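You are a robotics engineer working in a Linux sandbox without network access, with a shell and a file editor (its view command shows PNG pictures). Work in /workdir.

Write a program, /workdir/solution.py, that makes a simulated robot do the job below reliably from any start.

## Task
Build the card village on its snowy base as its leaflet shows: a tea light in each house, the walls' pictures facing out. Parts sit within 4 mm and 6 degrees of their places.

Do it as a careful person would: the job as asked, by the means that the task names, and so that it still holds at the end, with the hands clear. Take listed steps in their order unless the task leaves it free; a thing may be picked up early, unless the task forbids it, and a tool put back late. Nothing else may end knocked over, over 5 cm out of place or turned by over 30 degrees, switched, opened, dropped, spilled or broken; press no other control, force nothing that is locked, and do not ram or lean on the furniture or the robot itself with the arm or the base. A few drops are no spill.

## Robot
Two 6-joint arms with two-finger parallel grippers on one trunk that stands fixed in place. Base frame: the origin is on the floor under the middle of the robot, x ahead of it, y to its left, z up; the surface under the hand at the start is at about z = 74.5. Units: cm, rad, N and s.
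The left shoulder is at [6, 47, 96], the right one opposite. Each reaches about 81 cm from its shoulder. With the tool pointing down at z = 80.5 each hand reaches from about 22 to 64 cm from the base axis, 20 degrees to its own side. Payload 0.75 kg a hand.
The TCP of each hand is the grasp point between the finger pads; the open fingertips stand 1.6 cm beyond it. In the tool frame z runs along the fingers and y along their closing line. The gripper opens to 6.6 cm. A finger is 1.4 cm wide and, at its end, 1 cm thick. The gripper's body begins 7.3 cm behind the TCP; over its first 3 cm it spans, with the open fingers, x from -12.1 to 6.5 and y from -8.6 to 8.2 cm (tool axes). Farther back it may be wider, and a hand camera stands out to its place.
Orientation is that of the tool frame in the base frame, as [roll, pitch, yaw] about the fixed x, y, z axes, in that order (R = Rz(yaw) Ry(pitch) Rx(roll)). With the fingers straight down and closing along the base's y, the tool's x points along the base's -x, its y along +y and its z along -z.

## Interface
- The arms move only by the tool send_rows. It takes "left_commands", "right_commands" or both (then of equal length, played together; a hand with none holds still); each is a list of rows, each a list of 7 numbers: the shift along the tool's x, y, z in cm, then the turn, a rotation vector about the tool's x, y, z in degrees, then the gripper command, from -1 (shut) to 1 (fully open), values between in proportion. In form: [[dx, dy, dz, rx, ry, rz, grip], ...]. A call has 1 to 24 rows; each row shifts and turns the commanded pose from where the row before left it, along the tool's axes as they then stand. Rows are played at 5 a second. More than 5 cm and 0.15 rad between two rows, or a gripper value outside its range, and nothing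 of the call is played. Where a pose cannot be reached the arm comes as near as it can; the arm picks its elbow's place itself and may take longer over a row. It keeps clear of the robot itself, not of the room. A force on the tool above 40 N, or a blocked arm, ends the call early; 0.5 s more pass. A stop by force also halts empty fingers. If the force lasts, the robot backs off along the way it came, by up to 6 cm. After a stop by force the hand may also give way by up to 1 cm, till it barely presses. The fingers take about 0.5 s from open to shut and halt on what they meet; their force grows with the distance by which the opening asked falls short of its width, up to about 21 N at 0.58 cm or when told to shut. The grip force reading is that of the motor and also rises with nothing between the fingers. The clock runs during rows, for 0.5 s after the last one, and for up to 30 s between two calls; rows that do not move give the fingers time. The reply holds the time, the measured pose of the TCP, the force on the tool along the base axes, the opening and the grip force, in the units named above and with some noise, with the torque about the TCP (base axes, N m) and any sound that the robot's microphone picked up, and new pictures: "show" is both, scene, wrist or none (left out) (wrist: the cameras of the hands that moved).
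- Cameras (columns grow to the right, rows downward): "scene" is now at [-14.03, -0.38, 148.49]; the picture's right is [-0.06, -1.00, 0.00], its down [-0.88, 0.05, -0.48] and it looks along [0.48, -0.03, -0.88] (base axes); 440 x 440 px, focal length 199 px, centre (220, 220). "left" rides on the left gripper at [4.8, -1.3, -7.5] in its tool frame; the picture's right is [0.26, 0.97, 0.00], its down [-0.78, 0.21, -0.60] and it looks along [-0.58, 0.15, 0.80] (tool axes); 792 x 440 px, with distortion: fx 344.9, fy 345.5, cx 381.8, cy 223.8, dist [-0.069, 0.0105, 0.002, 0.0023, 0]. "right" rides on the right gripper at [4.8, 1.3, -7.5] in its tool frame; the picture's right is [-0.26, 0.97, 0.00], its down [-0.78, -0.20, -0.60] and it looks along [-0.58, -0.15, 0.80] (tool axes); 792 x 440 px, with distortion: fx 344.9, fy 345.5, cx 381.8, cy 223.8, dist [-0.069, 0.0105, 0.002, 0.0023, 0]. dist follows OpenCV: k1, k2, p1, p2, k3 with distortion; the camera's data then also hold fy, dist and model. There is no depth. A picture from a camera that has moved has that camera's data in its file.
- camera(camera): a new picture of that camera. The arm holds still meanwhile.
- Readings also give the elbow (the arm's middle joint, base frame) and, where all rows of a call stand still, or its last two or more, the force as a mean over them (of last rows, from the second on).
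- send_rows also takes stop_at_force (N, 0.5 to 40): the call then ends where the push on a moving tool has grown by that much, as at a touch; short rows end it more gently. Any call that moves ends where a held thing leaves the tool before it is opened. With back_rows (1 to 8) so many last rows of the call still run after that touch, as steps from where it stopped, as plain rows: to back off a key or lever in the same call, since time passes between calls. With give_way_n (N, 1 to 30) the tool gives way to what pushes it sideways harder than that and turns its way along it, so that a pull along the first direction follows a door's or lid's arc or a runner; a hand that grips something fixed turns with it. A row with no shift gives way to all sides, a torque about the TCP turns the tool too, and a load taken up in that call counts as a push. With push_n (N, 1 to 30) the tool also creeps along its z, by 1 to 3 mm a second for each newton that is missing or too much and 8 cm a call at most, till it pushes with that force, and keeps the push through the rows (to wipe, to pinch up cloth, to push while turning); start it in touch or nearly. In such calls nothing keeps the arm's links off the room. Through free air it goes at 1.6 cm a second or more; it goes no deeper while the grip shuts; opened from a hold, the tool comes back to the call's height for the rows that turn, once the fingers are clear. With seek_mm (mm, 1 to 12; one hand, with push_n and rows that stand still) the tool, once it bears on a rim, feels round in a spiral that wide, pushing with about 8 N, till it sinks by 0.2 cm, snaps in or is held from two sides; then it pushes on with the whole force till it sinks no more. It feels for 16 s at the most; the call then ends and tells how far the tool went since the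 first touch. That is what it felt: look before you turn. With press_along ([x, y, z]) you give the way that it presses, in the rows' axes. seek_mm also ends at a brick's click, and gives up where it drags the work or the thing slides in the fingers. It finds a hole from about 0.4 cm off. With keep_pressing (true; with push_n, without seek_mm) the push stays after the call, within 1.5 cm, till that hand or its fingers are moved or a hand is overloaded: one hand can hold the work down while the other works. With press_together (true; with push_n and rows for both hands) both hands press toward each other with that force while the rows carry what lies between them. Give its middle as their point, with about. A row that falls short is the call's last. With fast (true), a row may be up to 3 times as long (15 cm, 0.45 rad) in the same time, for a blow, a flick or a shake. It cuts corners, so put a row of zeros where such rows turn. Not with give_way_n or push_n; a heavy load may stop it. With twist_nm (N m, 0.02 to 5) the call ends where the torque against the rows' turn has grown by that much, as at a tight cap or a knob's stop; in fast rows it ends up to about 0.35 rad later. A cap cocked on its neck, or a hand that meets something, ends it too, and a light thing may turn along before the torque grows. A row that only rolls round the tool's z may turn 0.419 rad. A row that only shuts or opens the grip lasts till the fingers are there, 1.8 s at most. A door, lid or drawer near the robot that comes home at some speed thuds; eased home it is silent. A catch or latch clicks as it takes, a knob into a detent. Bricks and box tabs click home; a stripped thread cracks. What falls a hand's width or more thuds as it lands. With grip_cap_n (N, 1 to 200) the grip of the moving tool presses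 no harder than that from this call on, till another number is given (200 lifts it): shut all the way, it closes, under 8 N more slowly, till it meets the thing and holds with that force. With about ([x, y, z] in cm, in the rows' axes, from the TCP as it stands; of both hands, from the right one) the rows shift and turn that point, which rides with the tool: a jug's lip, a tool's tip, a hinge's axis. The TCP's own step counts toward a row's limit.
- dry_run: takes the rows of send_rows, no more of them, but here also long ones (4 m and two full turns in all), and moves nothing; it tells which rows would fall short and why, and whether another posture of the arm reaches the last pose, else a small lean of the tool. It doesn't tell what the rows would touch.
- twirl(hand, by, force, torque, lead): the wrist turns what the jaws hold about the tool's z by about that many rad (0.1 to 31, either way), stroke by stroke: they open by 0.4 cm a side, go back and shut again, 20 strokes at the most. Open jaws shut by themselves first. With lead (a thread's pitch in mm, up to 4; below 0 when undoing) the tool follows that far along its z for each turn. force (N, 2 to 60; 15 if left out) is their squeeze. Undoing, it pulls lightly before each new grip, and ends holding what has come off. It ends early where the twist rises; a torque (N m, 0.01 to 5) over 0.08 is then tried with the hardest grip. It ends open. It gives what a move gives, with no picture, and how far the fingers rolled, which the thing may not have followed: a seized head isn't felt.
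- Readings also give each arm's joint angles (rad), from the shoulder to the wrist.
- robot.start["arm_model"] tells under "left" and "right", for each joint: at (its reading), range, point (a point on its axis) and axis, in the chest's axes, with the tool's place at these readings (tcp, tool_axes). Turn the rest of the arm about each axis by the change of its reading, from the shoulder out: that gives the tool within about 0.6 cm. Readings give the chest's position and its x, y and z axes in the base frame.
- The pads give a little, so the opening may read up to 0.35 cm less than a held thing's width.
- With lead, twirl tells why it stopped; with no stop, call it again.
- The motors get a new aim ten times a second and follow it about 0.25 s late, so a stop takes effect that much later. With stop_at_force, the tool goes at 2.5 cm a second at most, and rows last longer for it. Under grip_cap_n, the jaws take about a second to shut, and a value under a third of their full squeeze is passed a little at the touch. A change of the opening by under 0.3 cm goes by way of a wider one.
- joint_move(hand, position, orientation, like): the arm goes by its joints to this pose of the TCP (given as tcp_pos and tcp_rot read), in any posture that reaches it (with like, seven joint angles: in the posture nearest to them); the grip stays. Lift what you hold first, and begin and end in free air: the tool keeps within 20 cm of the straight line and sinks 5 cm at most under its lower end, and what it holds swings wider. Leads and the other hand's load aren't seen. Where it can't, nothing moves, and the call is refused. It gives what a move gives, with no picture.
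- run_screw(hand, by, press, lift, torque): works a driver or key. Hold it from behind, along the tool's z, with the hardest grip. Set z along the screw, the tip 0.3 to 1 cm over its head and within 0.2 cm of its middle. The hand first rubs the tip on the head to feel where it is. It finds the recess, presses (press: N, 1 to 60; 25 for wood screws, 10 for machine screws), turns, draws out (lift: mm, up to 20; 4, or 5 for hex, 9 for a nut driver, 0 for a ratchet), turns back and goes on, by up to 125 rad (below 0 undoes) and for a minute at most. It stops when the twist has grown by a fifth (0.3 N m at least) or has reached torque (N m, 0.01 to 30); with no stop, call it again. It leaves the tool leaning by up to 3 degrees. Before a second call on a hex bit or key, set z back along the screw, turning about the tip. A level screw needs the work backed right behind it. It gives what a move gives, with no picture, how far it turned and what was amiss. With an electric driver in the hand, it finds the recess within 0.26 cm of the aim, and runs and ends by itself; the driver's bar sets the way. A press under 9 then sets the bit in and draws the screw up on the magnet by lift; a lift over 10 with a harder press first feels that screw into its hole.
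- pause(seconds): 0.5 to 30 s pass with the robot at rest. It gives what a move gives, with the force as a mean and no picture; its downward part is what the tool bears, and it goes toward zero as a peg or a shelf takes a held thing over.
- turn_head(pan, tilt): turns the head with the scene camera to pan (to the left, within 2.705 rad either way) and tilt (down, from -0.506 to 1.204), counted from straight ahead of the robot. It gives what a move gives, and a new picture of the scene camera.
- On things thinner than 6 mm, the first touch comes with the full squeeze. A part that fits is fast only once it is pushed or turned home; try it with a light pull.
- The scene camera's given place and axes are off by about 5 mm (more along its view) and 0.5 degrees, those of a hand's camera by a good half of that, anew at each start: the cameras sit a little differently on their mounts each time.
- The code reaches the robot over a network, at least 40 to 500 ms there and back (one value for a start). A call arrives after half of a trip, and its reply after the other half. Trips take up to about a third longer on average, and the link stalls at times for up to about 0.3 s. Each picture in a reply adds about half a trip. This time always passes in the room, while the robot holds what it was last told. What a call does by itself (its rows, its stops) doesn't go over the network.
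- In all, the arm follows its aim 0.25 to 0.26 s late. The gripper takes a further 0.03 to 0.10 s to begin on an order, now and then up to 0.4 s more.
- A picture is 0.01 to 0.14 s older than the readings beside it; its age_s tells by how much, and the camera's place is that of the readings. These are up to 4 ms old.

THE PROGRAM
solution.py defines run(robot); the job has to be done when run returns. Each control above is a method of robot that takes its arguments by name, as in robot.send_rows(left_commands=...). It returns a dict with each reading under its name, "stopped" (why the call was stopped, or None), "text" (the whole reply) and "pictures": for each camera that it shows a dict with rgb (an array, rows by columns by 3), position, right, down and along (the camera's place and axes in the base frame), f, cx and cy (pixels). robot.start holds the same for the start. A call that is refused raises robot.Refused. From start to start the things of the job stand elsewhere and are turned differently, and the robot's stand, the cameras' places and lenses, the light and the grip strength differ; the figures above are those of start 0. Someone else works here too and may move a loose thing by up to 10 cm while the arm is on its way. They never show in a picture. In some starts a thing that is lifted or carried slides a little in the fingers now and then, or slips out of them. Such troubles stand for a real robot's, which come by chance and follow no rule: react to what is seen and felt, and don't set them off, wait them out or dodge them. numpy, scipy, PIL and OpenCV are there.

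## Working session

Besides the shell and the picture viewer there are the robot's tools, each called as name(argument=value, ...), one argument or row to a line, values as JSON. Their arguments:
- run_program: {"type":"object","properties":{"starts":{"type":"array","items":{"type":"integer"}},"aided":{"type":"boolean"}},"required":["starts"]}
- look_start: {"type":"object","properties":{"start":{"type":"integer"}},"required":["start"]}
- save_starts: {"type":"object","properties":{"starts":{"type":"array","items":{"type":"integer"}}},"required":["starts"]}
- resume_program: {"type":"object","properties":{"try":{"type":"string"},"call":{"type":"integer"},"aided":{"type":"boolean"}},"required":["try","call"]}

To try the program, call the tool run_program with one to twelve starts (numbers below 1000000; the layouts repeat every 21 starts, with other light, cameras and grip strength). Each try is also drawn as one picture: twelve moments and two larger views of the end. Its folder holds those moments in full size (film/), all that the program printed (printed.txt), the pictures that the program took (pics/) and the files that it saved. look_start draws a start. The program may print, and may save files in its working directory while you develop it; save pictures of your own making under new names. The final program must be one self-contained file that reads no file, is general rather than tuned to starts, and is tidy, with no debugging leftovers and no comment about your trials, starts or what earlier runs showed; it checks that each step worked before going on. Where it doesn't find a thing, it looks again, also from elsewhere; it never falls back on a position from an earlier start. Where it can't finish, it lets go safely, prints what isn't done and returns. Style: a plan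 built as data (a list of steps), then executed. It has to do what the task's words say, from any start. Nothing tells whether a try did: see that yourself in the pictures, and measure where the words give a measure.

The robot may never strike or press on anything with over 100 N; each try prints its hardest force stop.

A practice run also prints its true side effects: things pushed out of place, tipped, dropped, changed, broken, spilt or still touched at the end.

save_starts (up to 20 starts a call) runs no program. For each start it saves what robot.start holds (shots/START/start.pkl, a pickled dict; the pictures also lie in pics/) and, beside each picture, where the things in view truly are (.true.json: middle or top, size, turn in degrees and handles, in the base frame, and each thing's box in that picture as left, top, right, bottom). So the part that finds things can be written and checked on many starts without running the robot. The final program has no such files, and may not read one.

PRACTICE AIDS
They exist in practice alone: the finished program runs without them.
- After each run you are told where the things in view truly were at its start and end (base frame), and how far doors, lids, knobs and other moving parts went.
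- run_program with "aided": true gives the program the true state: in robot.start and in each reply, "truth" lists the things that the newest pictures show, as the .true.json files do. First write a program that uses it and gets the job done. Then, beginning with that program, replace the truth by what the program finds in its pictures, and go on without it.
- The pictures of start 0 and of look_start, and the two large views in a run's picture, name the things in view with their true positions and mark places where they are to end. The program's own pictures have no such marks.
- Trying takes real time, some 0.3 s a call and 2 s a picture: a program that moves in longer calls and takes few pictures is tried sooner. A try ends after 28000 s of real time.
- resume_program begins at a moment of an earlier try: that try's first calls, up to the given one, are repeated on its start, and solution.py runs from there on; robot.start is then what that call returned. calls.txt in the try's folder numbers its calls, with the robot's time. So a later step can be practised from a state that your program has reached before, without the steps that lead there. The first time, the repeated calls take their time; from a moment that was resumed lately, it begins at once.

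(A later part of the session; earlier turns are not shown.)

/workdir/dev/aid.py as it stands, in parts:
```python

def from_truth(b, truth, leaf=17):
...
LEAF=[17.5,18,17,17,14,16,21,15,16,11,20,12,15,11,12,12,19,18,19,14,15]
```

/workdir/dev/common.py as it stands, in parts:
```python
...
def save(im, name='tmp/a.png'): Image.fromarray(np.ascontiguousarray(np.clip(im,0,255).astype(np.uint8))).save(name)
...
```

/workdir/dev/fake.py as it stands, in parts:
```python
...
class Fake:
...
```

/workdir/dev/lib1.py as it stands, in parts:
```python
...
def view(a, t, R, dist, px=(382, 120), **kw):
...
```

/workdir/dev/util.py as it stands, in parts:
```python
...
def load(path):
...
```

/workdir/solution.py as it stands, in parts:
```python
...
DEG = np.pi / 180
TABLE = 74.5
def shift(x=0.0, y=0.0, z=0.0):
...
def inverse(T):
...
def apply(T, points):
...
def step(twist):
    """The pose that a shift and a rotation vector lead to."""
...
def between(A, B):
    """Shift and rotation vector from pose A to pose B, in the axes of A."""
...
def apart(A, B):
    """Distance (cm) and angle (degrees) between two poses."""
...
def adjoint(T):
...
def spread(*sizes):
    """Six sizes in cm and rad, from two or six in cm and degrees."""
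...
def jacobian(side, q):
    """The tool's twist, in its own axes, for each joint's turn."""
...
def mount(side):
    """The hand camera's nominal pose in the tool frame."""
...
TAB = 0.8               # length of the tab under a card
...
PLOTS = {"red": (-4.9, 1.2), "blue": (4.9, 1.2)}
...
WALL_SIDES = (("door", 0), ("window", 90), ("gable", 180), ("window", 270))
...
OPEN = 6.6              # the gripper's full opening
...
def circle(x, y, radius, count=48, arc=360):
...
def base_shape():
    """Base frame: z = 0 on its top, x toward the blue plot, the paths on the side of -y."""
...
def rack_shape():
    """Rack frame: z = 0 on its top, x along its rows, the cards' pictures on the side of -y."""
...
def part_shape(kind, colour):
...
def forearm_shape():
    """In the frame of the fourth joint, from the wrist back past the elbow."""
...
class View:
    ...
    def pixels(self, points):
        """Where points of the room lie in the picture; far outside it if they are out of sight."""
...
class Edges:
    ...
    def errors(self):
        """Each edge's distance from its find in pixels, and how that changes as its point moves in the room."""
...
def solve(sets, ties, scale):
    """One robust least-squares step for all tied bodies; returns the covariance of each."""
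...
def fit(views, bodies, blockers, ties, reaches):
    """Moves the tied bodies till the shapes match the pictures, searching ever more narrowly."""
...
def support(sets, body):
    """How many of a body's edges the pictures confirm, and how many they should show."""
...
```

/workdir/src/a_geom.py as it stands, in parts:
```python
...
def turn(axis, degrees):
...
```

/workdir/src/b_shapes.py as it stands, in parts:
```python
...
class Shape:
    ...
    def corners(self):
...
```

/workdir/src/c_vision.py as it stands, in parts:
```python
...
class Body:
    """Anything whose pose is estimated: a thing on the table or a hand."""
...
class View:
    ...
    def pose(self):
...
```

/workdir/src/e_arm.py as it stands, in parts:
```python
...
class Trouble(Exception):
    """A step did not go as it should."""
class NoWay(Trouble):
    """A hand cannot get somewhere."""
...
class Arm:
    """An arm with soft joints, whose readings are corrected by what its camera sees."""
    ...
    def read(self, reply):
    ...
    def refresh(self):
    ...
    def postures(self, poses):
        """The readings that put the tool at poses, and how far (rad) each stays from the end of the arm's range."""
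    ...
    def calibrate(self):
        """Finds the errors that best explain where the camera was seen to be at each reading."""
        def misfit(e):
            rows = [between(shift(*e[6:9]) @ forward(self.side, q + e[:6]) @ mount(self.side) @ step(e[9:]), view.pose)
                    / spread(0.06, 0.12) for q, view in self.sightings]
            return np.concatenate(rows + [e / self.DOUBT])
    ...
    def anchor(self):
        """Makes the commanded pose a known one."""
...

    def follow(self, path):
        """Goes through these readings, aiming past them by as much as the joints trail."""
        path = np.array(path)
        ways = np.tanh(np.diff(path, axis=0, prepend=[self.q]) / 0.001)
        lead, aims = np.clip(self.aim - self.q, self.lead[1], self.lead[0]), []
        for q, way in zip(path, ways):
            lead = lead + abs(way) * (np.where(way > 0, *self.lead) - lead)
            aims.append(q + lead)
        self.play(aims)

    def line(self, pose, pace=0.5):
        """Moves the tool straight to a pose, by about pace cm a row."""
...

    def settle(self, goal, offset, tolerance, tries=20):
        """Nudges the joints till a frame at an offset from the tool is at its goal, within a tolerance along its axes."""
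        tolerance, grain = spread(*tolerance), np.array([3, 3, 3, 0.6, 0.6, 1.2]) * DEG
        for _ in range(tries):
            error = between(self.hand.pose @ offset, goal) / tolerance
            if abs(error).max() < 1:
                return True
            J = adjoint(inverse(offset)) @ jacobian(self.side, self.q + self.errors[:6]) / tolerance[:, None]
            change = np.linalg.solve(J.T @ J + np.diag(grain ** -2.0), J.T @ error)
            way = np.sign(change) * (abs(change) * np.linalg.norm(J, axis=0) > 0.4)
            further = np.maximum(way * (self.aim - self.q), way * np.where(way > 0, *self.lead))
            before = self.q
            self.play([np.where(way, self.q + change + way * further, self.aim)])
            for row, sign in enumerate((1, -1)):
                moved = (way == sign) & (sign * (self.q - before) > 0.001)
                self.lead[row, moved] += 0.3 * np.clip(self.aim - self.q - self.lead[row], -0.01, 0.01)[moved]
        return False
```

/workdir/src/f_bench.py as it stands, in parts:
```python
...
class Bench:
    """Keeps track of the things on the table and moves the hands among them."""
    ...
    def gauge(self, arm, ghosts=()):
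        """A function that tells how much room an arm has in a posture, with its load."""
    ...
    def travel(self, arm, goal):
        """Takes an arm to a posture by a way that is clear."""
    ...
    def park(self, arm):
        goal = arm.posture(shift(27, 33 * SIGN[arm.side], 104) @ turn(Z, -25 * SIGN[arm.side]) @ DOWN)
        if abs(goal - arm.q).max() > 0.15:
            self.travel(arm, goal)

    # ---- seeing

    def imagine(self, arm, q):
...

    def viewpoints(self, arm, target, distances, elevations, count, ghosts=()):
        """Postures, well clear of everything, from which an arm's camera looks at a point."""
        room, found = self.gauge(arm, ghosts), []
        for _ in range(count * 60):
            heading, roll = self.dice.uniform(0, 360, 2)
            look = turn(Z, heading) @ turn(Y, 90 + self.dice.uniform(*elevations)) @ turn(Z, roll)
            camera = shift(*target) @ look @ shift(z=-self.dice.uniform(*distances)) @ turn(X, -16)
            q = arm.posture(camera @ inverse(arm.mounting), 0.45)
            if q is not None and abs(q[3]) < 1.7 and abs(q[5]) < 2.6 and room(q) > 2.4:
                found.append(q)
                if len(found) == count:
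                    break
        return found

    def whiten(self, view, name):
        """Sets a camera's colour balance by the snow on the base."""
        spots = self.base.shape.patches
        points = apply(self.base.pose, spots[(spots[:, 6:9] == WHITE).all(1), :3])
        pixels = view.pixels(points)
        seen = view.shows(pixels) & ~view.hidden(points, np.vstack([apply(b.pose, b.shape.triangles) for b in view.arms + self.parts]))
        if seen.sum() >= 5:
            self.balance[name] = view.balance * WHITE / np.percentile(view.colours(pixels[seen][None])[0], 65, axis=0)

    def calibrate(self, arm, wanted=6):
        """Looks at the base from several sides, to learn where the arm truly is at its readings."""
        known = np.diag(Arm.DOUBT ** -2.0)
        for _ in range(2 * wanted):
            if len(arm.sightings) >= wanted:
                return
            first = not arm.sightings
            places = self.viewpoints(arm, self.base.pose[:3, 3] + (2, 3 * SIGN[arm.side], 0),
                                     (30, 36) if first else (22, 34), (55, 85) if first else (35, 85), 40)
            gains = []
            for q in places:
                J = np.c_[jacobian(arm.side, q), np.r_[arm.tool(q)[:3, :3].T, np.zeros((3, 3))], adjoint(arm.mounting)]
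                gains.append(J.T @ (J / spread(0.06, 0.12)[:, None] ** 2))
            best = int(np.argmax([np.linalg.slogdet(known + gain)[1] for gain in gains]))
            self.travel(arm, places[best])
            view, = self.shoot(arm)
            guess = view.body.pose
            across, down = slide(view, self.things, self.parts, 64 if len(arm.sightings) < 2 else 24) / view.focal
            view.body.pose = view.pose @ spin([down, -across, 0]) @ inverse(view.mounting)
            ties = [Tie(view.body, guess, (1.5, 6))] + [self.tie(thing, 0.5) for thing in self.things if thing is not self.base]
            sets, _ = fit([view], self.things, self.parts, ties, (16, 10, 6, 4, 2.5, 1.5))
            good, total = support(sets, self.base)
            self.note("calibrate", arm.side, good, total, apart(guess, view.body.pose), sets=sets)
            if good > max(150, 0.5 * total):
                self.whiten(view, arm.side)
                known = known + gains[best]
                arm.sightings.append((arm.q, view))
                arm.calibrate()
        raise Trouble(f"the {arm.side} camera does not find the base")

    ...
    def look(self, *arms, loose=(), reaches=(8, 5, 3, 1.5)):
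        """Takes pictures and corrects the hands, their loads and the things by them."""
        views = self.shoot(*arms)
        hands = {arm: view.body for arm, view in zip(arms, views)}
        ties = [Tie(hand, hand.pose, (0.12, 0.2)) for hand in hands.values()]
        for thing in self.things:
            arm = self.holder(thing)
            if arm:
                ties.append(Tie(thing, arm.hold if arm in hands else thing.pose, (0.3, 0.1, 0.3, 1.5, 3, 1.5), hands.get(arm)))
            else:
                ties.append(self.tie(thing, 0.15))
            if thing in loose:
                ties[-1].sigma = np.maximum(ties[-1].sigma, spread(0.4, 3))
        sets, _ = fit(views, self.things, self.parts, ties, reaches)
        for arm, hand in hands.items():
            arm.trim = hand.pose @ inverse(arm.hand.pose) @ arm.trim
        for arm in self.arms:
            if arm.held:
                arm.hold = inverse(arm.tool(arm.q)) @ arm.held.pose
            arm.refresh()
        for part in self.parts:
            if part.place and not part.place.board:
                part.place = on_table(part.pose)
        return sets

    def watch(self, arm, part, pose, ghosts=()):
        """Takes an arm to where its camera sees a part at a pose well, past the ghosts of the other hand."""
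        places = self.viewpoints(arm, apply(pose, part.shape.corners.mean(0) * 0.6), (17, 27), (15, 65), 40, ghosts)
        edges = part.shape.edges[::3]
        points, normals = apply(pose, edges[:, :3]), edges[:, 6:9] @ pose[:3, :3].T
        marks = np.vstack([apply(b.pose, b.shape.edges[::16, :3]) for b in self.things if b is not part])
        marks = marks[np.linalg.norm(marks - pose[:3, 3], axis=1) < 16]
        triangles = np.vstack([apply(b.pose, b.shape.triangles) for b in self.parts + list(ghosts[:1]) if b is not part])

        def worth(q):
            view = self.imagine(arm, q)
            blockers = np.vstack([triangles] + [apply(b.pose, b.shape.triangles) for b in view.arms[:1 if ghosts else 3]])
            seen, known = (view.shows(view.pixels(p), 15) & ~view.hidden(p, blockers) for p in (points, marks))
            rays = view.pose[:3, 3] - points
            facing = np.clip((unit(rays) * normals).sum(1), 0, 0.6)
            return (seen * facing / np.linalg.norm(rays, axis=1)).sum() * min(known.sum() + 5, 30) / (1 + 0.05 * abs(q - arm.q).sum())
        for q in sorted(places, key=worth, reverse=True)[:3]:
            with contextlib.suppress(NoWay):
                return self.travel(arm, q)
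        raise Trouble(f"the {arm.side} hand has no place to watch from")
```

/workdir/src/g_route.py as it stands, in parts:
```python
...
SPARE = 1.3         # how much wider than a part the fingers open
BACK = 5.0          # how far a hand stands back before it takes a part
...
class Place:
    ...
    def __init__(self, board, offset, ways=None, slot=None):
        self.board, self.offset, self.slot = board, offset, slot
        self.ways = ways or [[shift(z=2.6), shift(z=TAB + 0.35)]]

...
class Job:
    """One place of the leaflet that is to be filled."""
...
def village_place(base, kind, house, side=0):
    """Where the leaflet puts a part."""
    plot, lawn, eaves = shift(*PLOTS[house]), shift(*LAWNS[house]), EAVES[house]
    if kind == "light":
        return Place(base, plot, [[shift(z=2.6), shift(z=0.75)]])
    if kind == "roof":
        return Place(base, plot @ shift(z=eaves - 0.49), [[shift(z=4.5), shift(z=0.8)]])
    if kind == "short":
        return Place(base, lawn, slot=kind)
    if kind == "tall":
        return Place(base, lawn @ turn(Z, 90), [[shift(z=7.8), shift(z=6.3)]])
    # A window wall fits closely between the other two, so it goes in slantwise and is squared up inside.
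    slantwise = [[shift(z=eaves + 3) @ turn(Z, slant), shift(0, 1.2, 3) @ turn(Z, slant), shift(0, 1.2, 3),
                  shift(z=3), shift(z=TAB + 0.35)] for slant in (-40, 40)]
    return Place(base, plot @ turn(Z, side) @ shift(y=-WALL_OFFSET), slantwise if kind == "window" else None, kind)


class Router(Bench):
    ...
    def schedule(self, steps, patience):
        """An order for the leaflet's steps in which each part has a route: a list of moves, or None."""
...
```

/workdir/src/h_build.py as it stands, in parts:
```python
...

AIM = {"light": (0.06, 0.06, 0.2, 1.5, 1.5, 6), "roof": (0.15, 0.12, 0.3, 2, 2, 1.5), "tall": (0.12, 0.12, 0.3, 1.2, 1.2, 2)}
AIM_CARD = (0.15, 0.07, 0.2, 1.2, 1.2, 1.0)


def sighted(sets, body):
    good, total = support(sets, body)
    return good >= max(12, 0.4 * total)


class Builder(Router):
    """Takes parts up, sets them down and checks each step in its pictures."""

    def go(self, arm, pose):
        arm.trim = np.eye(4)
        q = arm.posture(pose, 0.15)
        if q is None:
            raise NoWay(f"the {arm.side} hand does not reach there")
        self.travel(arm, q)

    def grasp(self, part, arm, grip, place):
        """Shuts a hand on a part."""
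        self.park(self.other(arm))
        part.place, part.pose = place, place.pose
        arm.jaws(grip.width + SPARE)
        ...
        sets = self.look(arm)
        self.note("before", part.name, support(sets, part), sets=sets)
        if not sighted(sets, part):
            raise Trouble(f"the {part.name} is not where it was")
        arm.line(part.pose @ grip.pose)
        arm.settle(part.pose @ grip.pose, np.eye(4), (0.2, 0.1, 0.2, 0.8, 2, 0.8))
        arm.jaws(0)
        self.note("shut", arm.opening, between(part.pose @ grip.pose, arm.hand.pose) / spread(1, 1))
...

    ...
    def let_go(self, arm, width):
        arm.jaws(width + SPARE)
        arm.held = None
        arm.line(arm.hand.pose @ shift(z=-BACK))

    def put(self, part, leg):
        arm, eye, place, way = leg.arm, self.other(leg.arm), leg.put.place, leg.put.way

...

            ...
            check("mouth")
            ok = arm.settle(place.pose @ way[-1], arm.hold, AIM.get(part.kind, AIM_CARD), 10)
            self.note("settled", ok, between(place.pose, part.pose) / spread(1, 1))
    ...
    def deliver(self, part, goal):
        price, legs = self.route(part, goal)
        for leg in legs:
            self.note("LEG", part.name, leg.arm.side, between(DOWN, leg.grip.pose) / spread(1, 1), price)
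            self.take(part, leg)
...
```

```bash
cd /workdir && python dev/lg.py 016_start0 75 101 | cut -c1-200
```

```text
75 r 10 cmd dq [  32.3  100.6   61.1   26.8 -157.8  -30.4] dq [  23.1  100.4   45.5   24.4 -160.3  -10.5] dp mm [ -8.7   4.6 -46.8] F [0.8, -0.4, 2.4] 5.07
76 r 1 cmd dq [  0.2 -30.6  14.7  -0.2  -0.1   0.3] dq [ 0.5 -7.8 12.2  0.7  1.3 -3.5] dp mm [-3.6 -1.9  0.9] F [4.5, 3.1, -3.6] 5.07
77 r 1 cmd dq [-10.6  28.    2.2  -0.    0.1   0.1] dq [-0.5  2.7  5.4  0.6 -2.1 -1.9] dp mm [-2.  -1.4 -1.7] F [1.2, 1.3, 2.5] 5.07
78 r 3 cmd dq [0. 0. 0. 0. 0. 0.] dq [-1.7  2.9  0.2  0.1  3.8 -6. ] dp mm [-0.9 -1.1 -0.8] F [1.6, 3.2, 5.1] 3.62
79 r 6 cmd dq [  1.4 -93.4 -26.3 -16.3  76.3  24.1] dq [  0.  -69.7 -16.1 -10.2  71.7  17.6] dp mm [ 4.6  2.8 27.9] F [0.4, 0.5, -4.2] 3.62
80 r 1 cmd dq [0. 0. 0. 0. 0. 0.] dq [-1.  -0.8  0.5  1.9 -0.5 -2.2] dp mm [0.1 0.  0.2] F [0.1, 0.5, -4.9] 3.62
81 r 24 cmd dq [ 254.6  196.6 -528.5  111.4   50.6 1275.8] dq [ 259.1  183.  -528.8   90.4   59.6 1298.6] dp mm [ 45.  193.2  45. ] F [-5.5, -5.5, 1.4] 3.62
82 r 7 cmd dq [ -4.5 112.1 -70.4   7.9 -39.  -18.2] dq [ -4.2 112.9 -74.7   5.9 -37.  -19.3] dp mm [ 13.9  11.3 -35.3] F [-6.2, -5.5, 2.8] 3.62
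83 l 24 cmd dq [ 149.   628.6 -245.4  612.8 -607.9 -486.2] dq [ 144.6  624.7 -247.8  589.9 -599.4 -463.3] dp mm [  73.7 -238.  -101.7] F [-4.1, 4.0, 0.1] 1.62
84 l 12 cmd dq [  46.   205.7  -72.2  200.6 -205.3 -158.9] dq [  48.7  205.9  -69.4  206.7 -207.8 -161.5] dp mm [ 18.2 -56.9 -55.9] F [-5.6, 4.3, 2.2] 1.62
85 l 1 cmd dq [0. 0. 0. 0. 0. 0.] dq [ 0.3 -0.   0.6  1.7 -2.1 -2.4] dp mm [ 0.1 -0.2  0. ] F [-4.5, 5.1, 1.3] 1.62
85 r 1 cmd dq [0. 0. 0. 0. 0. 0.] dq [ 0.1 -0.9  1.8 -0.3 -2.8  0.1] dp mm [0.1 0.  0. ] F [-2.9, -2.7, 1.1] 3.62
86 r 4 cmd dq [ 13.4  34.7  23.7   1.1 -39.   -6.6] dq [  1.   28.1  18.9   7.5 -48.3 -13.4] dp mm [ -1.3  -1.2 -18.6] F [0.9, 1.2, 2.7] 3.62
87 l 1 cmd dq [0. 0. 0. 0. 0. 0.] dq [ 0.3  0.2 -0.8 -0.6  0.2  0.9] dp mm [ 0.  -0.2  0.1] F [-3.1, 4.2, 0.5] 1.62
87 r 1 cmd dq [0. 0. 0. 0. 0. 0.] dq [ 1.1  1.5 -0.5 -2.2  0.1  2.1] dp mm [-0.3  0.  -0.7] F [0.0, 1.4, 2.3] 3.62
88 r 1 cmd dq [  1.  -31.6  10.2  -0.1  -0.1   0.1] dq [ 2.4 -0.1  0.9 -4.7 11.7  0.1] dp mm [-2.6 -1.4 -0.5] F [5.5, 4.1, -3.2] 3.62
89 r 1 cmd dq [-11.5  -5.3   0.7  -0.6  -0.1   0.4] dq [ 0.  -5.7 -1.1  1.6  2.5 -1.5] dp mm [0.4 0.9 3.2] F [5.7, 7.2, -3.1] 3.62
90 r 1 cmd dq [-1.4 36.6  0.5 -0.1 -0.1  0. ] dq [ 0.   5.3  5.4 -2.8 -3.4  3.4] dp mm [-1.2 -2.  -4.2] F [-1.2, -1.3, 4.0] 3.62
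91 r 1 cmd dq [  0.1 -30.6 -27.6  -0.2   0.2   0.1] dq [ -1.    0.8 -13.5  -0.3  -1.2  -2. ] dp mm [3.9 3.2 3.2] F [-0.5, -0.5, -3.4] 3.62
92 r 1 cmd dq [13.  -6.3 18.3  0.9  0.2 -0.4] dq [ 1.6 -9.1  3.6 -0.6 -3.9  1.2] dp mm [0.2 1.1 3.7] F [7.2, 6.1, -3.2] 3.62
93 r 1 cmd dq [-0.1 33.2 10.1  0.1  0.1  0. ] dq [ 1.   3.9 11.6  0.9 -1.6  1.1] dp mm [-3.6 -2.9 -5.1] F [0.9, 1.2, 1.2] 3.62
94 r 1 cmd dq [-10.5 -30.3   0.2  -0.2  -0.2   0.1] dq [ 0.3 -1.4  0.5 -0.3  5.9  0.7] dp mm [-1.  -0.6  0.5] F [4.5, 6.0, -3.2] 3.62
95 r 1 cmd dq [ -2.2   0.1 -25.   -0.2   0.    0.1] dq [ -2.8  -0.7 -16.7   2.7   3.8  -2.7] dp mm [4.5 3.4 4.9] F [-1.2, -0.9, -3.1] 3.62
96 r 1 cmd dq [ 0.  31.5 16.8  0.2 -0.6 -0.2] dq [ 1.   9.1  0.9 -2.3 -5.1  4.2] dp mm [-0.7 -0.7 -4.9] F [1.2, 1.8, 1.9] 3.62
97 r 1 cmd dq [ -0.4 -30.8  11.5  -0.1  -0.1   0.1] dq [-0.7  0.3  7.2 -0.   2.9 -0.3] dp mm [-2.  -2.5 -2.1] F [5.8, 7.9, -3.8] 3.62
98 r 2 cmd dq [  9.4  41.8  -4.8   1.  -17.8  -3.7] dq [ -0.4   5.4   3.9   2.7 -17.2  -4. ] dp mm [ 1.   0.5 -3.5] F [-2.0, -2.2, 6.3] 3.62
99 l 1 cmd dq [0. 0. 0. 0. 0. 0.] dq [ 0.2  0.2 -0.3 -0.2  0.   0.3] dp mm [ 0.  -0.1  0. ] F [-2.4, 2.0, 1.3] 1.62
99 r 1 cmd dq [0. 0. 0. 0. 0. 0.] dq [0. 0. 0. 0. 0. 0.] dp mm [0. 0. 0.] F [-1.0, -2.0, 6.0] 3.62
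100 r 3 cmd dq [0. 0. 0. 0. 0. 0.] dq [-0.4  8.8 -2.1  0.1 -0.9 -2.8] dp mm [-0.3 -0.6 -3.9] F [0.1, -0.6, 3.0] 5.13
101 r 10 cmd dq [ -32.1 -119.6  -16.3  -24.7  107.6   19.2] dq [-23.3 -95.5  -3.7 -28.4 109.5  15.5] dp mm [  6.1 -12.4  47.2] F [-0.3, 0.2, -4.3] 5.13
```

```bash
cd /workdir && cat dev/e8.py dev/e11.py; cat runs/011_start0/printed.txt | cut -c1-160 | head -30; cat shots/5/pics/000_scene.true.json | python -c "
import json,sys; d=json.load(sys.stdin); print([k for k in d]); print(d['things'][0]); print([t['name'] for t in d['things']])"
```

```text
def tw(A,B): return between(A,B)/spread(1,1)
def experiment(b):
    L,R=b.arms; c=b.parts[6]; b.base.doubt=0.03; b.rack.doubt=0.03
    g=shift(0,0,8.5)@turn(Y,-10)@DOWN
    print('cam side',apply(c.pose@g,(4.8,0,-7.5)))
    L.jaws(2.0)
    b.travel(L,L.posture(c.pose@g@shift(z=-4.5)))
    sets,cov=b.look(L); b.note('pre',support(sets,c),tw(np.eye(4),L.trim),sets=sets)
    L.line(c.pose@g); b.note('line',tw(L.hand.pose,c.pose@g))
    n=b.robot.n; ok=L.settle(c.pose@g,np.eye(4),(0.2,0.1,0.2,1,2,1)); b.note('settle',ok,b.robot.n-n,tw(L.hand.pose,c.pose@g))
    L.jaws(0); b.note('shut',L.opening,L.reply['left_grip_force'],tw(L.hand.pose,c.pose@g),L.reply['left_force'])
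    L.held,L.hold=c,inverse(L.hand.pose)@c.pose; home=c.pose; c.seat=None
    sets,cov=b.look(L); b.note('held',support(sets,c),tw(inverse(g),L.hold),sets=sets)
    for h in (0.5,1.2,2.5):
        L.line(shift(z=h)@home@inverse(L.hold)); b.note('lift',h,L.opening,tw(home,c.pose),L.reply['left_force'])
    sets,cov=b.look(L); b.note('lifted',support(sets,c),tw(inverse(g),L.hold),sets=sets)
    goal=b.base.pose@shift(4.9,1.2-2.95); L.trim=np.eye(4); L.refresh()
    print('goal posture',L.posture(goal@inverse(L.hold)))
    b.travel(L,L.posture(shift(z=3.5)@goal@inverse(L.hold)))
    b.watch(R,c,shift(z=2)@goal)
    for k in range(2):
        sets,cov=b.look(L,R); b.note('hover',support(sets[:1],c),support(sets[1:],c),tw(inverse(g),L.hold),np.sqrt(np.diag(cov[c]))/spread(1,1),tw(goal,c.pose),sets=sets)
    keep(b)
def run(robot):
    robot=Spy(robot,55); b=restore('/workdir/runs/011_start0/state0055.pkl',robot)
    try: experiment(b)
    finally: dump(b)

def tw(A,B): return between(A,B)/spread(1,1)
def experiment(b):
    L,R=b.arms; c=b.parts[6]; off=shift(4.9,1.2-2.95); b.rack.doubt=0.15
    L.jaws(1.8); L.held=None; c.seat=(b.base,off)
    L.line(L.hand.pose@shift(z=-4.5))
    sets,cov=b.look(L,R); b.note('left',support(sets,c),tw(b.base.pose@off,c.pose),sets=sets)
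    b.park(R); L.trim=np.eye(4); L.refresh()
    c=b.parts[8]; rack0=b.rack.pose
    pin=shift(0,0,6.5)@turn(Y,-45)@shift(z=0.9)
    g=pin@DOWN; gl=pin@turn(X,12)@DOWN
    print(L.posture(c.pose@gl),b.gauge(L,c)(L.posture(c.pose@gl)))
    b.travel(L,L.posture(c.pose@gl@shift(z=-4)))
    sets,cov=b.look(L); b.note('pre',support(sets,c),sets=sets)
    b.watch(R,c,c.pose)
    L.line(c.pose@gl); ok=L.settle(c.pose@gl,np.eye(4),(0.2,0.1,0.2,1,2,1)); b.note('settle',ok,tw(L.hand.pose,c.pose@gl))
    keep(b); home=c.pose
    L.jaws(0); b.note('shut',L.opening,L.reply['left_grip_force'],tw(L.hand.pose,c.pose@gl),L.reply['left_force'])
    b.shoot(L,R); T=L.hand.pose
    for h in (0.5,1.2,2.5):
        L.line(shift(z=h)@T); b.note('lift',h,L.opening,tw(T,L.hand.pose),L.reply['left_force']); b.shoot(R)
    L.held,L.hold=c,inverse(g); c.seat=None; L.refresh()
    sets,cov=b.look(L,R); b.note('lifted',support(sets,c),tw(inverse(g),L.hold),tw(rack0,b.rack.pose),sets=sets)
    keep(b)
def run(robot):
    robot=Spy(robot,109); b=restore('/workdir/runs/014_start0/state0109.pkl',robot)
    try: experiment(b)
    finally: dump(b)
7 calibrate left 572 575 [0.76 2.12]
11 calibrate left 623 712 [0.45 0.53]
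15 calibrate left 601 646 [0.46 0.80]
19 calibrate left 652 677 [0.32 0.34]
22 calibrate left 611 720 [0.26 0.19]
26 calibrate left 664 690 [0.13 0.23]
[-0.17 -0.3   0.27  0.65  1.73  0.69] [ 0.77  0.06  0.05 -0.08 -0.15 -0.48] [0.01 0.1  0.07] [0.89 0.9  0.9 ] 93.66762685775757
33 calibrate right 725 744 [0.60 3.21]
37 calibrate right 613 694 [0.40 0.67]
41 calibrate right 620 700 [0.26 0.57]
45 calibrate right 640 723 [0.07 0.27]
49 calibrate right 640 702 [0.16 0.34]
53 calibrate right 600 699 [0.08 0.17]
[-0.43 -0.28  0.07  2.11  0.61  1.56] [ 0.37 -0.29 -0.12 -0.02  0.12 -0.04] [-0.36  0.29  0.24] [0.9  0.89 0.9 ] 199.4058599472046
   kept 55
['time_s', 'things']
{'name': 'village base', 'centre': [38.2, -9.3, 75.4], 'size': [32.0, 11.5, 1.8], 'yaw': 94.0, 'tilt': 0, 'foot_top_z': [74.5, 76.3], 'box': [202, 212, 265, 236]}
['village base', 'battery tea light', 'snowy roof', 'door wall', 'gable wall', 'window wall', 'window wall', 'battery tea light', 'snowy roof', 'door wall', 'gable wall', 'window wall', 'window wall', 'short fir half', 'tall fir half', 'short fir half']
```

```bash
cd /workdir && python - <<'EOF'
s=open('src/e_arm.py').read()
s=s.replace("mount(self.side) @ step(e[9:]), view.pose)\n                    / spread(0.06, 0.12) for q, view in self.sightings]","mount(self.side) @ step(e[9:]), seen)\n                    / spread(0.06, 0.12) for q, seen in self.sightings]")
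s=s.replace('''    def follow(self, path):''','''    def relax(self):
        """Aims where the joints are, so that the hand pushes on nothing."""
        self.play(np.linspace(self.aim, self.q + self.lead.mean(0), 4)[1:])

    @property
    def strain(self):
        """How far (cm) the tool is held back from its aim by more than the joints' friction."""
        behind = self.aim - self.q
        return np.linalg.norm(jacobian(self.side, self.q)[:3] @ (behind - np.clip(behind, self.lead[1], self.lead[0])))

    def follow(self, path):''')
a=s.index("    def settle(")
s=s[:a]+'''    def settle(self, goal, offset, tolerance, tries=10):
        """Nudges the joints till a frame at an offset from the tool is at its goal; returns the error left, in tolerances."""
        tolerance, grain = spread(*tolerance), np.array([1.5, 1, 1, 0.6, 0.6, 1.2]) * DEG
        for left in range(tries, -1, -1):
            error = between(self.hand.pose @ offset, goal) / tolerance
            if abs(error).max() < 1 or self.strain > 1.2 or not left:
                return abs(error).max()
            J = adjoint(inverse(offset)) @ jacobian(self.side, self.q + self.errors[:6]) / tolerance[:, None]
            change = 0.85 * np.linalg.solve(J.T @ J + np.diag(grain ** -2.0), J.T @ error)
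            way = np.sign(change) * (abs(change) * np.linalg.norm(J, axis=0) > 0.35)
            slack = way * np.where(way > 0, *self.lead) - 0.1 * np.ptp(self.lead, axis=0)
            before, further = self.q, np.maximum(way * (self.aim - self.q), slack)
            self.play(np.linspace(self.aim, np.where(way, self.q + change + way * further, self.aim), 4)[1:])
            for row, sign in enumerate((1, -1)):
                moved = (way == sign) & (sign * (self.q - before) > 0.002)
                self.lead[row, moved] += 0.3 * np.clip(self.aim - self.q - self.lead[row], -0.01, 0.01)[moved]
'''
open('src/e_arm.py','w').write(s)

s=open('src/f_bench.py').read()
s=s.replace("arm.sightings.append((arm.q, view))","arm.sightings.append((arm.q, view.pose))")
s=s.replace("sets, _ = fit([view], self.things, self.parts, ties,","sets, _ = fit([view], self.things, self.things, ties,")
s=s.replace("sets, _ = fit(views, self.things, self.parts, ties, reaches)","sets, _ = fit(views, self.things, self.things, ties, reaches)")
s=s.replace('''        if abs(goal - arm.q).max() > 0.15:
            self.travel(arm, goal)
''','''        if abs(goal - arm.q).max() > 0.15:
            self.travel(arm, goal)
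        if not arm.held and arm.grip < OPEN:
            arm.jaws(OPEN)
''')
open('src/f_bench.py','w').write(s)

s=open('src/g_route.py').read()
s=s.replace("shift(z=TAB + 0.35)","shift(z=TAB + 0.45)").replace("shift(z=6.3)","shift(z=6.45)").replace("shift(z=0.75)","shift(z=0.85)").replace("shift(z=0.8)]]","shift(z=0.9)]]")
open('src/g_route.py','w').write(s)

s=open('src/h_build.py').read()
s=s.replace('''AIM = {"light": (0.06, 0.06, 0.2, 1.5, 1.5, 6), "roof": (0.15, 0.12, 0.3, 2, 2, 1.5), "tall": (0.12, 0.12, 0.3, 1.2, 1.2, 2)}
AIM_CARD = (0.15, 0.07, 0.2, 1.2, 1.2, 1.0)''','''AIM = {"light": (0.07, 0.07, 0.35, 1.5, 1.5, 6), "roof": (0.15, 0.12, 0.4, 2, 2, 1.5), "tall": (0.12, 0.12, 0.35, 1.2, 1.2, 2)}
AIM_CARD = (0.15, 0.08, 0.35, 1.2, 1.2, 1.2)''')
s=s.replace('''        if not sighted(sets, part):
            raise Trouble(f"the {part.name} is not where it was")
        arm.line(part.pose @ grip.pose)
        arm.settle(part.pose @ grip.pose, np.eye(4), (0.2, 0.1, 0.2, 0.8, 2, 0.8))
''','''        if not sighted(sets, part) and not (place.board and sighted(sets, *self.riders(place.board))):
            raise Trouble(f"the {part.name} is not where it was")
        arm.line(part.pose @ grip.pose)
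        if arm.settle(part.pose @ grip.pose, np.eye(4), (0.2, 0.1, 0.25, 0.8, 2, 0.8)) > 3:
            raise Trouble(f"the fingers do not get round the {part.name}")
''')
s=s.replace('''def sighted(sets, body):
    good, total = support(sets, body)
''','''def sighted(sets, *bodies):
    good, total = np.sum([support(sets, body) for body in bodies], axis=0)
''')
s=s.replace('''    def go(self, arm, pose):''','''    def riders(self, board):
        return [board] + [part for part in self.parts if part.place and part.place.board is board]

    def go(self, arm, pose):''')
s=s.replace('''        arm.jaws(width + SPARE)
        arm.held = None''','''        arm.relax()
        arm.jaws(width + SPARE)
        arm.held = None''')
s=s.replace('''            ok = arm.settle(place.pose @ way[-1], arm.hold, AIM.get(part.kind, AIM_CARD), 10)''','''            ok = arm.settle(self.sway(part, place) @ place.pose @ way[-1], arm.hold, AIM.get(part.kind, AIM_CARD))''')
s=s.replace('''    def put(self, part, leg):''','''    def sway(self, part, place):
        """The shift of a fir's slit by the lean of the half that stands in the base."""
        for half in self.riders(self.base)[1:]:
            if (part.kind, half.kind) == ("tall", "short") and apart(half.pose, place.pose)[0] < 1:
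                return shift(*(apply(half.pose, 6 * Z) - apply(place.pose, 6 * Z)))
        return np.eye(4)

    def put(self, part, leg):''')
s=s.replace('''        for leg in legs:
            self.note("LEG"''','''        if not legs:
            raise NoWay(f"no hand can take the {part.name} to its place")
        for leg in legs:
            self.note("LEG"''')
open('src/h_build.py','w').write(s)
EOF
cat > dev/harness.py <<'EOF'


import pickle, time, os, io, resource, traceback
from PIL import Image
np.set_printoptions(suppress=True, precision=2, linewidth=200)
def overlay(edges, k=2):
    im = cv2.resize(np.clip(edges.view.image,0,255).astype(np.uint8), None, fx=k, fy=k, interpolation=cv2.INTER_CUBIC)
    e, _, pts = edges.errors(); px = edges.view.pixels(pts)
    for p, w, x in zip(px, edges.weight, e):
        c = (0,255,0) if w > 0 and abs(x) < 1 else (255,255,0) if w > 0 else (255,0,255)
        cv2.circle(im, tuple(int(round(v*16)) for v in (p+0.5)*k-0.5), 16, c, -1, cv2.LINE_AA, 4)
    return im[::-1, ::-1] if edges.view.size[0] > 500 else im
CLOCK=dict(pic=0,move=0,t0=time.time()); MOVES=[]; LOG=[None]
def say(*w):
    if LOG[0] is None: LOG[0]=open('notes.txt','w')
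    print(*w,file=LOG[0],flush=True)
class Spy:
    def __init__(s, robot, n=0): s.r, s.n, s.start, s.Refused, s.log, s.last = robot, n, robot.start, robot.Refused, [], robot.start
    def __getattr__(s, name):
        if name.startswith('__'): raise AttributeError(name)
        f = getattr(s.r, name)
        def g(**kw):
            t=time.time(); out = f(**kw); CLOCK['pic' if out.get('pictures') else 'move']+=time.time()-t; s.n += 1; s.last = out
            s.log.append((s.n, name, kw, {k: v for k, v in out.items() if k not in ('pictures', 'text')}))
            for l in out['text'].split('\n'):
                if not l.startswith(('left_', 'right_', 'clock', 'chest', 'head pan')) and 'joints allow' not in l and l.strip() and name != 'camera' and name != 'turn_head': say('   !', s.n, l[:200])
            return out
        return g
def fmt(w):
    if isinstance(w, (tuple, list, np.ndarray)):
        if len(w) and isinstance(w[0], (tuple, list)): return ' '.join(map(fmt,w))
        try: return '[' + ' '.join(str(x) if isinstance(x,(int,np.integer)) else f'{float(x):.2f}' for x in w) + ']'
        except Exception: return str(w)
    return f'{w:.2f}' if isinstance(w, (float, np.floating)) else str(w)
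def note(self, *words, sets=None):
    say(self.robot.n, *map(fmt, words))
    for i, e in enumerate(sets or []):
        Image.fromarray(np.ascontiguousarray(overlay(e))).save(f'o{self.robot.n:04d}_{i}.jpg', quality=85)
Bench.note = note
_play=Arm.play
def play(self, aims, **o):
    q,a=self.q,self.aim
    try: _play(self, aims, **o)
    finally: MOVES.append((self.robot.n,self.side,q,a,np.array(aims),self.q,self.lead.copy()))
Arm.play=play
PNG={}
class P(pickle.Pickler):
    def persistent_id(s, o):
        if isinstance(o, Spy): return 'robot'
        if isinstance(o, Shape): return 'shape'
        if isinstance(o, np.ndarray) and o.ndim==3 and o.size>300000:
            if o.dtype!=np.uint8: return 'shape'
            if id(o) not in PNG:
                if len(PNG)>40: PNG.pop(next(iter(PNG)))
                PNG[id(o)]=o,cv2.imencode('.png',o,[cv2.IMWRITE_PNG_COMPRESSION,1])[1].tobytes()
            return PNG[id(o)][1]
        if isinstance(o, type) and globals().get(o.__name__) is o and o.__module__ != 'builtins' and not hasattr(collections,o.__name__): return o.__name__
def keep(b, name=None):
    with open(name or f'state{b.robot.n:04d}.pkl', 'wb') as f: P(f).dump(b)
def restore(path, robot):
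    class U(pickle.Unpickler):
        def persistent_load(s, pid):
            if isinstance(pid,bytes): return cv2.imdecode(np.frombuffer(pid,np.uint8),1)
            return robot if pid == 'robot' else None if pid=='shape' else globals()[pid]
    b=U(open(path, 'rb')).load()
    if b.base: b.base.shape=base_shape()
    if b.rack: b.rack.shape=rack_shape()
    for p in b.parts: p.shape=part_shape(p.kind,p.colour)
    for a in b.arms: a.forearm.shape=forearm_shape(); a.refresh()
    return b
_shoot=Bench.shoot
def shoot(self,*arms):
    views=_shoot(self,*arms); self.shot=arms; keep(self,f'look{self.robot.n:04d}.pkl'); return views
Bench.shoot=shoot
def dump(b):
    print('calls',b.robot.n,'real',round(time.time()-CLOCK['t0']),'pic',round(CLOCK['pic']),'move',round(CLOCK['move']),'cpu',round(time.process_time()),'MB',resource.getrusage(0).ru_maxrss//1024)
    pickle.dump(b.robot.log, open('log.pkl', 'wb')); pickle.dump(MOVES,open('moves.pkl','wb'))
EOF
cat > dev/e13.py <<'EOF'

STEPS=[[("light","red",0),("light","blue",0)],
 [(k,h,s) for h in PLOTS for k,s in WALL_SIDES if k!='window'],[(k,h,s) for h in PLOTS for k,s in WALL_SIDES if k=='window'],
 [("roof",h,0) for h in PLOTS],[("short",h,0) for h in PLOTS],[("tall",h,0) for h in PLOTS]]
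def layout(truth):
    import json
    c=[t for t in truth if t['name']=='village base'][0]['centre']
    for s in range(20):
        tr=[]
        for cam in ('scene','left','right'):
            for t in json.load(open(f'/workdir/shots/{s}/pics/000_{cam}.true.json'))['things']:
                if not any(t['centre']==u['centre'] for u in tr): tr.append(t)
        if np.linalg.norm(np.subtract(c,[t for t in tr if t['name']=='village base'][0]['centre']))<0.3: return s,tr
def experiment(b):
    for m in b.moves:
        if not m.part.done:
            b.deliver(m.part,m.job.place); keep(b); say('DONE',m.part.name,b.robot.n)
def run(robot):
    robot=Spy(robot); b=Builder(robot)
    try:
        s,tr=layout(robot.start['truth'])
        for a in b.arms: a.anchor()
        for a in b.arms: b.park(a)
        from_truth(b,tr,LEAF[s]); b.floor=TABLE
        for a in b.arms: b.calibrate(a); b.park(a)
        b.moves=b.schedule([[Job(b.base,*j) for j in st] for st in STEPS],iter(range(3)))
        say([(m.part.name,round(float(m.price),1)) for m in b.moves]); keep(b)
        experiment(b)
    except Exception as e:
        say(traceback.format_exc()); print(repr(e)); keep(b)
    finally: print([p.name for p in b.parts if p.done]); dump(b)
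EOF
cat > dev/mk.sh <<'EOF'
#!/bin/bash
cd /workdir; cat src/*.py dev/harness.py dev/aid.py dev/$1.py > solution.py; python -m py_compile solution.py && echo ok
EOF
chmod +x dev/mk.sh; dev/mk.sh e13
cat > dev/dry.py <<'EOF'
# run an experiment's run() on the kinematic stand-in
import os,sys; os.chdir('/workdir')
exec(open('dev/fake.py').read())
exec(open('dev/harness.py').read()); exec(open('dev/aid.py').read()); sighted=lambda *a: True; exec(open(sys.argv[1]).read())
F=Fake(int(sys.argv[2]))
Bench.look=lambda s,*a,**k: []; Bench.calibrate=lambda s,a: None
_i=Arm.__init__
def init(s,*a): _i(s,*a); s.lead*=0
Arm.__init__=init
_j=Arm.jaws
def jaws(s,o):
    if o==0: F.w[s.side]=B[0]; s.grip=B[0]; s.play([s.aim])
    else: _j(s,o)
Arm.jaws=jaws; B=[0]; _g=Builder.grasp
def grasp(s,part,arm,grip,place): B[0]=grip.width-0.07; _g(s,part,arm,grip,place)
Builder.grasp=grasp
os.chdir('tmp'); run(F)
EOF
time python dev/dry.py dev/e13.py 5; grep -c . tmp/notes.txt; tail -12 tmp/notes.txt | cut -c1-200
```

```text
ok
Trouble('the left hand has no place to watch from')
['light', 'light']
calls 51 real 38 pic 0 move 0 cpu 38 MB 110
41
  File "<string>", line 28, in run
  File "<string>", line 17, in experiment
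  File "/workdir/src/h_build.py", line 139, in deliver
    self.put(part, leg)
    ~~~~~~~~^^^^^^^^^^^
  File "/workdir/src/h_build.py", line 82, in put
    self.watch(eye, part, place.pose @ way[-1], [Body("", stop, arm.hand.shape) for stop in stops])
    ~~~~~~~~~~^^^^^^^^^^^^^^^^^^^^^^^^^^^^^^^^^^^^^^^^^^^^^^^^^^^^^^^^^^^^^^^^^^^^^^^^^^^^^^^^^^^^^
  File "/workdir/src/f_bench.py", line 233, in watch
    raise Trouble(f"the {arm.side} hand has no place to watch from")
Trouble: the left hand has no place to watch from

real	0m38.361s
user	0m38.145s
sys	0m0.160s
```

```bash
cd /workdir && grep -v "^ " tmp/notes.txt | tail -8 | cut -c1-200; cat > dev/t1.py <<'EOF'
import os,sys; os.chdir('/workdir')
exec(open('dev/fake.py').read()); exec(open('dev/harness.py').read())
F=Fake(5); b=restore('tmp/state0051.pkl',Spy(F)); L,R=b.arms
p=R.held; place=[m for m in b.moves if m.part is p][0].job.place
print(p.name,place.pose[:3,3],R.hand.pose[:3,3],L.hand.pose[:3,3])
tool=lambda s: place.pose@s@inverse(R.hold)
stops=[tool(s) for s in place.ways[0][::-1]]+[tool(np.eye(4)),tool(np.eye(4))@shift(z=-BACK)]
g=[Body("",s,R.hand.shape) for s in stops]
for d in ((17,27),(25,36)):
    t=time.time(); v=b.viewpoints(L,apply(place.pose,(0,0,3)),d,(15,65),40,g); print(len(v),time.time()-t)
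print(b.gauge(L)(L.q))
EOF
python dev/t1.py
```

```text
DONE light 40
40 LEG red door right [-0.00 0.00 -6.50 0.00 10.00 0.00] 1.02
45 before red door [0 0]
47 shut 0.23 [0.00 -0.00 -0.00 0.00 0.00 -0.00]
48 lifted 0.23 [0 0] [0.00 0.00 0.00 0.00 0.00 0.00]
Traceback (most recent call last):
Trouble: the left hand has no place to watch from

red door [ 40.29 -14.07  75.9 ] [ 40.29 -14.07  85.  ] [ 27.  33. 104.]
0 1.6032285690307617
40 1.362684965133667
2.5
```

```bash
cd /workdir && python - <<'EOF'
s=open('src/f_bench.py').read()
s=s.replace('''        places = self.viewpoints(arm, apply(pose, part.shape.corners.mean(0) * 0.6), (17, 27), (15, 65), 40, ghosts)
''','''        places = []
        for distances in ((17, 26), (24, 34), (32, 44), (42, 60)):
            if len(places) < 25:
                places += self.viewpoints(arm, apply(pose, part.shape.corners.mean(0) * 0.6), distances, (15, 65), 35, ghosts)
''')
a=s.index("    def viewpoints("); b=s.index("    def whiten(")
s=s[:a]+'''    def viewpoints(self, arm, target, distances, elevations, count, ghosts=()):
        """Postures, well clear of everything, from which an arm's camera looks at a point."""
        draws = self.dice.uniform(*np.transpose([(0, 360), elevations, (0, 360), distances]), (4000, 4))
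        cameras = np.tile(shift(*target), (len(draws), 1, 1))
        cameras[:, :3, :3] = Rotation.from_euler("ZYZ", draws[:, :3] + (0, 90, 0), degrees=True).as_matrix()
        cameras[:, :3, 3] -= cameras[:, :3, 2] * draws[:, 3:]
        q, ease = arm.postures(cameras @ turn(X, -16) @ inverse(arm.mounting))
        room = self.gauge(arm, ghosts)
        easy = q[(ease > 0.45) & (abs(q[:, 3]) < 1.7) & (abs(q[:, 5]) < 2.6)][:8 * count]
        return list(itertools.islice((posture for posture in easy if room(posture) > 2.4), count))

'''+s[b:]
open('src/f_bench.py','w').write(s)
EOF
dev/mk.sh e13; mkdir -p tmp/d{5,6,7,8,9,10}; sed -i "s#os.chdir('tmp'); run(F)#os.makedirs('tmp/d'+sys.argv[2],exist_ok=True); os.chdir('tmp/d'+sys.argv[2]); run(F)#" dev/dry.py; export OMP_NUM_THREADS=1 OPENBLAS_NUM_THREADS=1; time (echo 5 6 7 8 9 10 | xargs -n1 -P2 sh -c 'python dev/dry.py dev/e13.py $0 | sed "s/^/$0 /"')
```

```text
ok
5 ['red window', 'short', 'blue window', 'red door', 'short', 'red window', 'blue door', 'tall', 'red gable', 'blue window', 'blue gable', 'tall', 'light', 'roof', 'light', 'roof']
5 calls 419 real 65 pic 0 move 0 cpu 65 MB 115
6 ['red window', 'short', 'blue window', 'red door', 'short', 'red window', 'blue door', 'tall', 'red gable', 'blue window', 'blue gable', 'tall', 'light', 'roof', 'light', 'roof']
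6 calls 387 real 84 pic 0 move 0 cpu 84 MB 117
7 ['red window', 'short', 'blue window', 'red door', 'short', 'red window', 'blue door', 'tall', 'red gable', 'blue window', 'blue gable', 'tall', 'light', 'roof', 'light', 'roof']
7 calls 382 real 78 pic 0 move 0 cpu 78 MB 118
8 ['red window', 'short', 'blue window', 'red door', 'short', 'red window', 'blue door', 'tall', 'red gable', 'blue window', 'blue gable', 'tall', 'light', 'roof', 'light', 'roof']
8 calls 403 real 65 pic 0 move 0 cpu 65 MB 118
10 NoWay('no clear way for the right hand')
10 ['red door', 'blue door', 'blue gable', 'light', 'light']
10 calls 106 real 29 pic 0 move 0 cpu 29 MB 114
9 ['red window', 'short', 'blue window', 'red door', 'short', 'red window', 'blue door', 'tall', 'red gable', 'blue window', 'blue gable', 'tall', 'light', 'roof', 'light', 'roof']
9 calls 403 real 63 pic 0 move 0 cpu 63 MB 118
real	3m27.919s
user	6m23.564s
sys	0m1.567s
```

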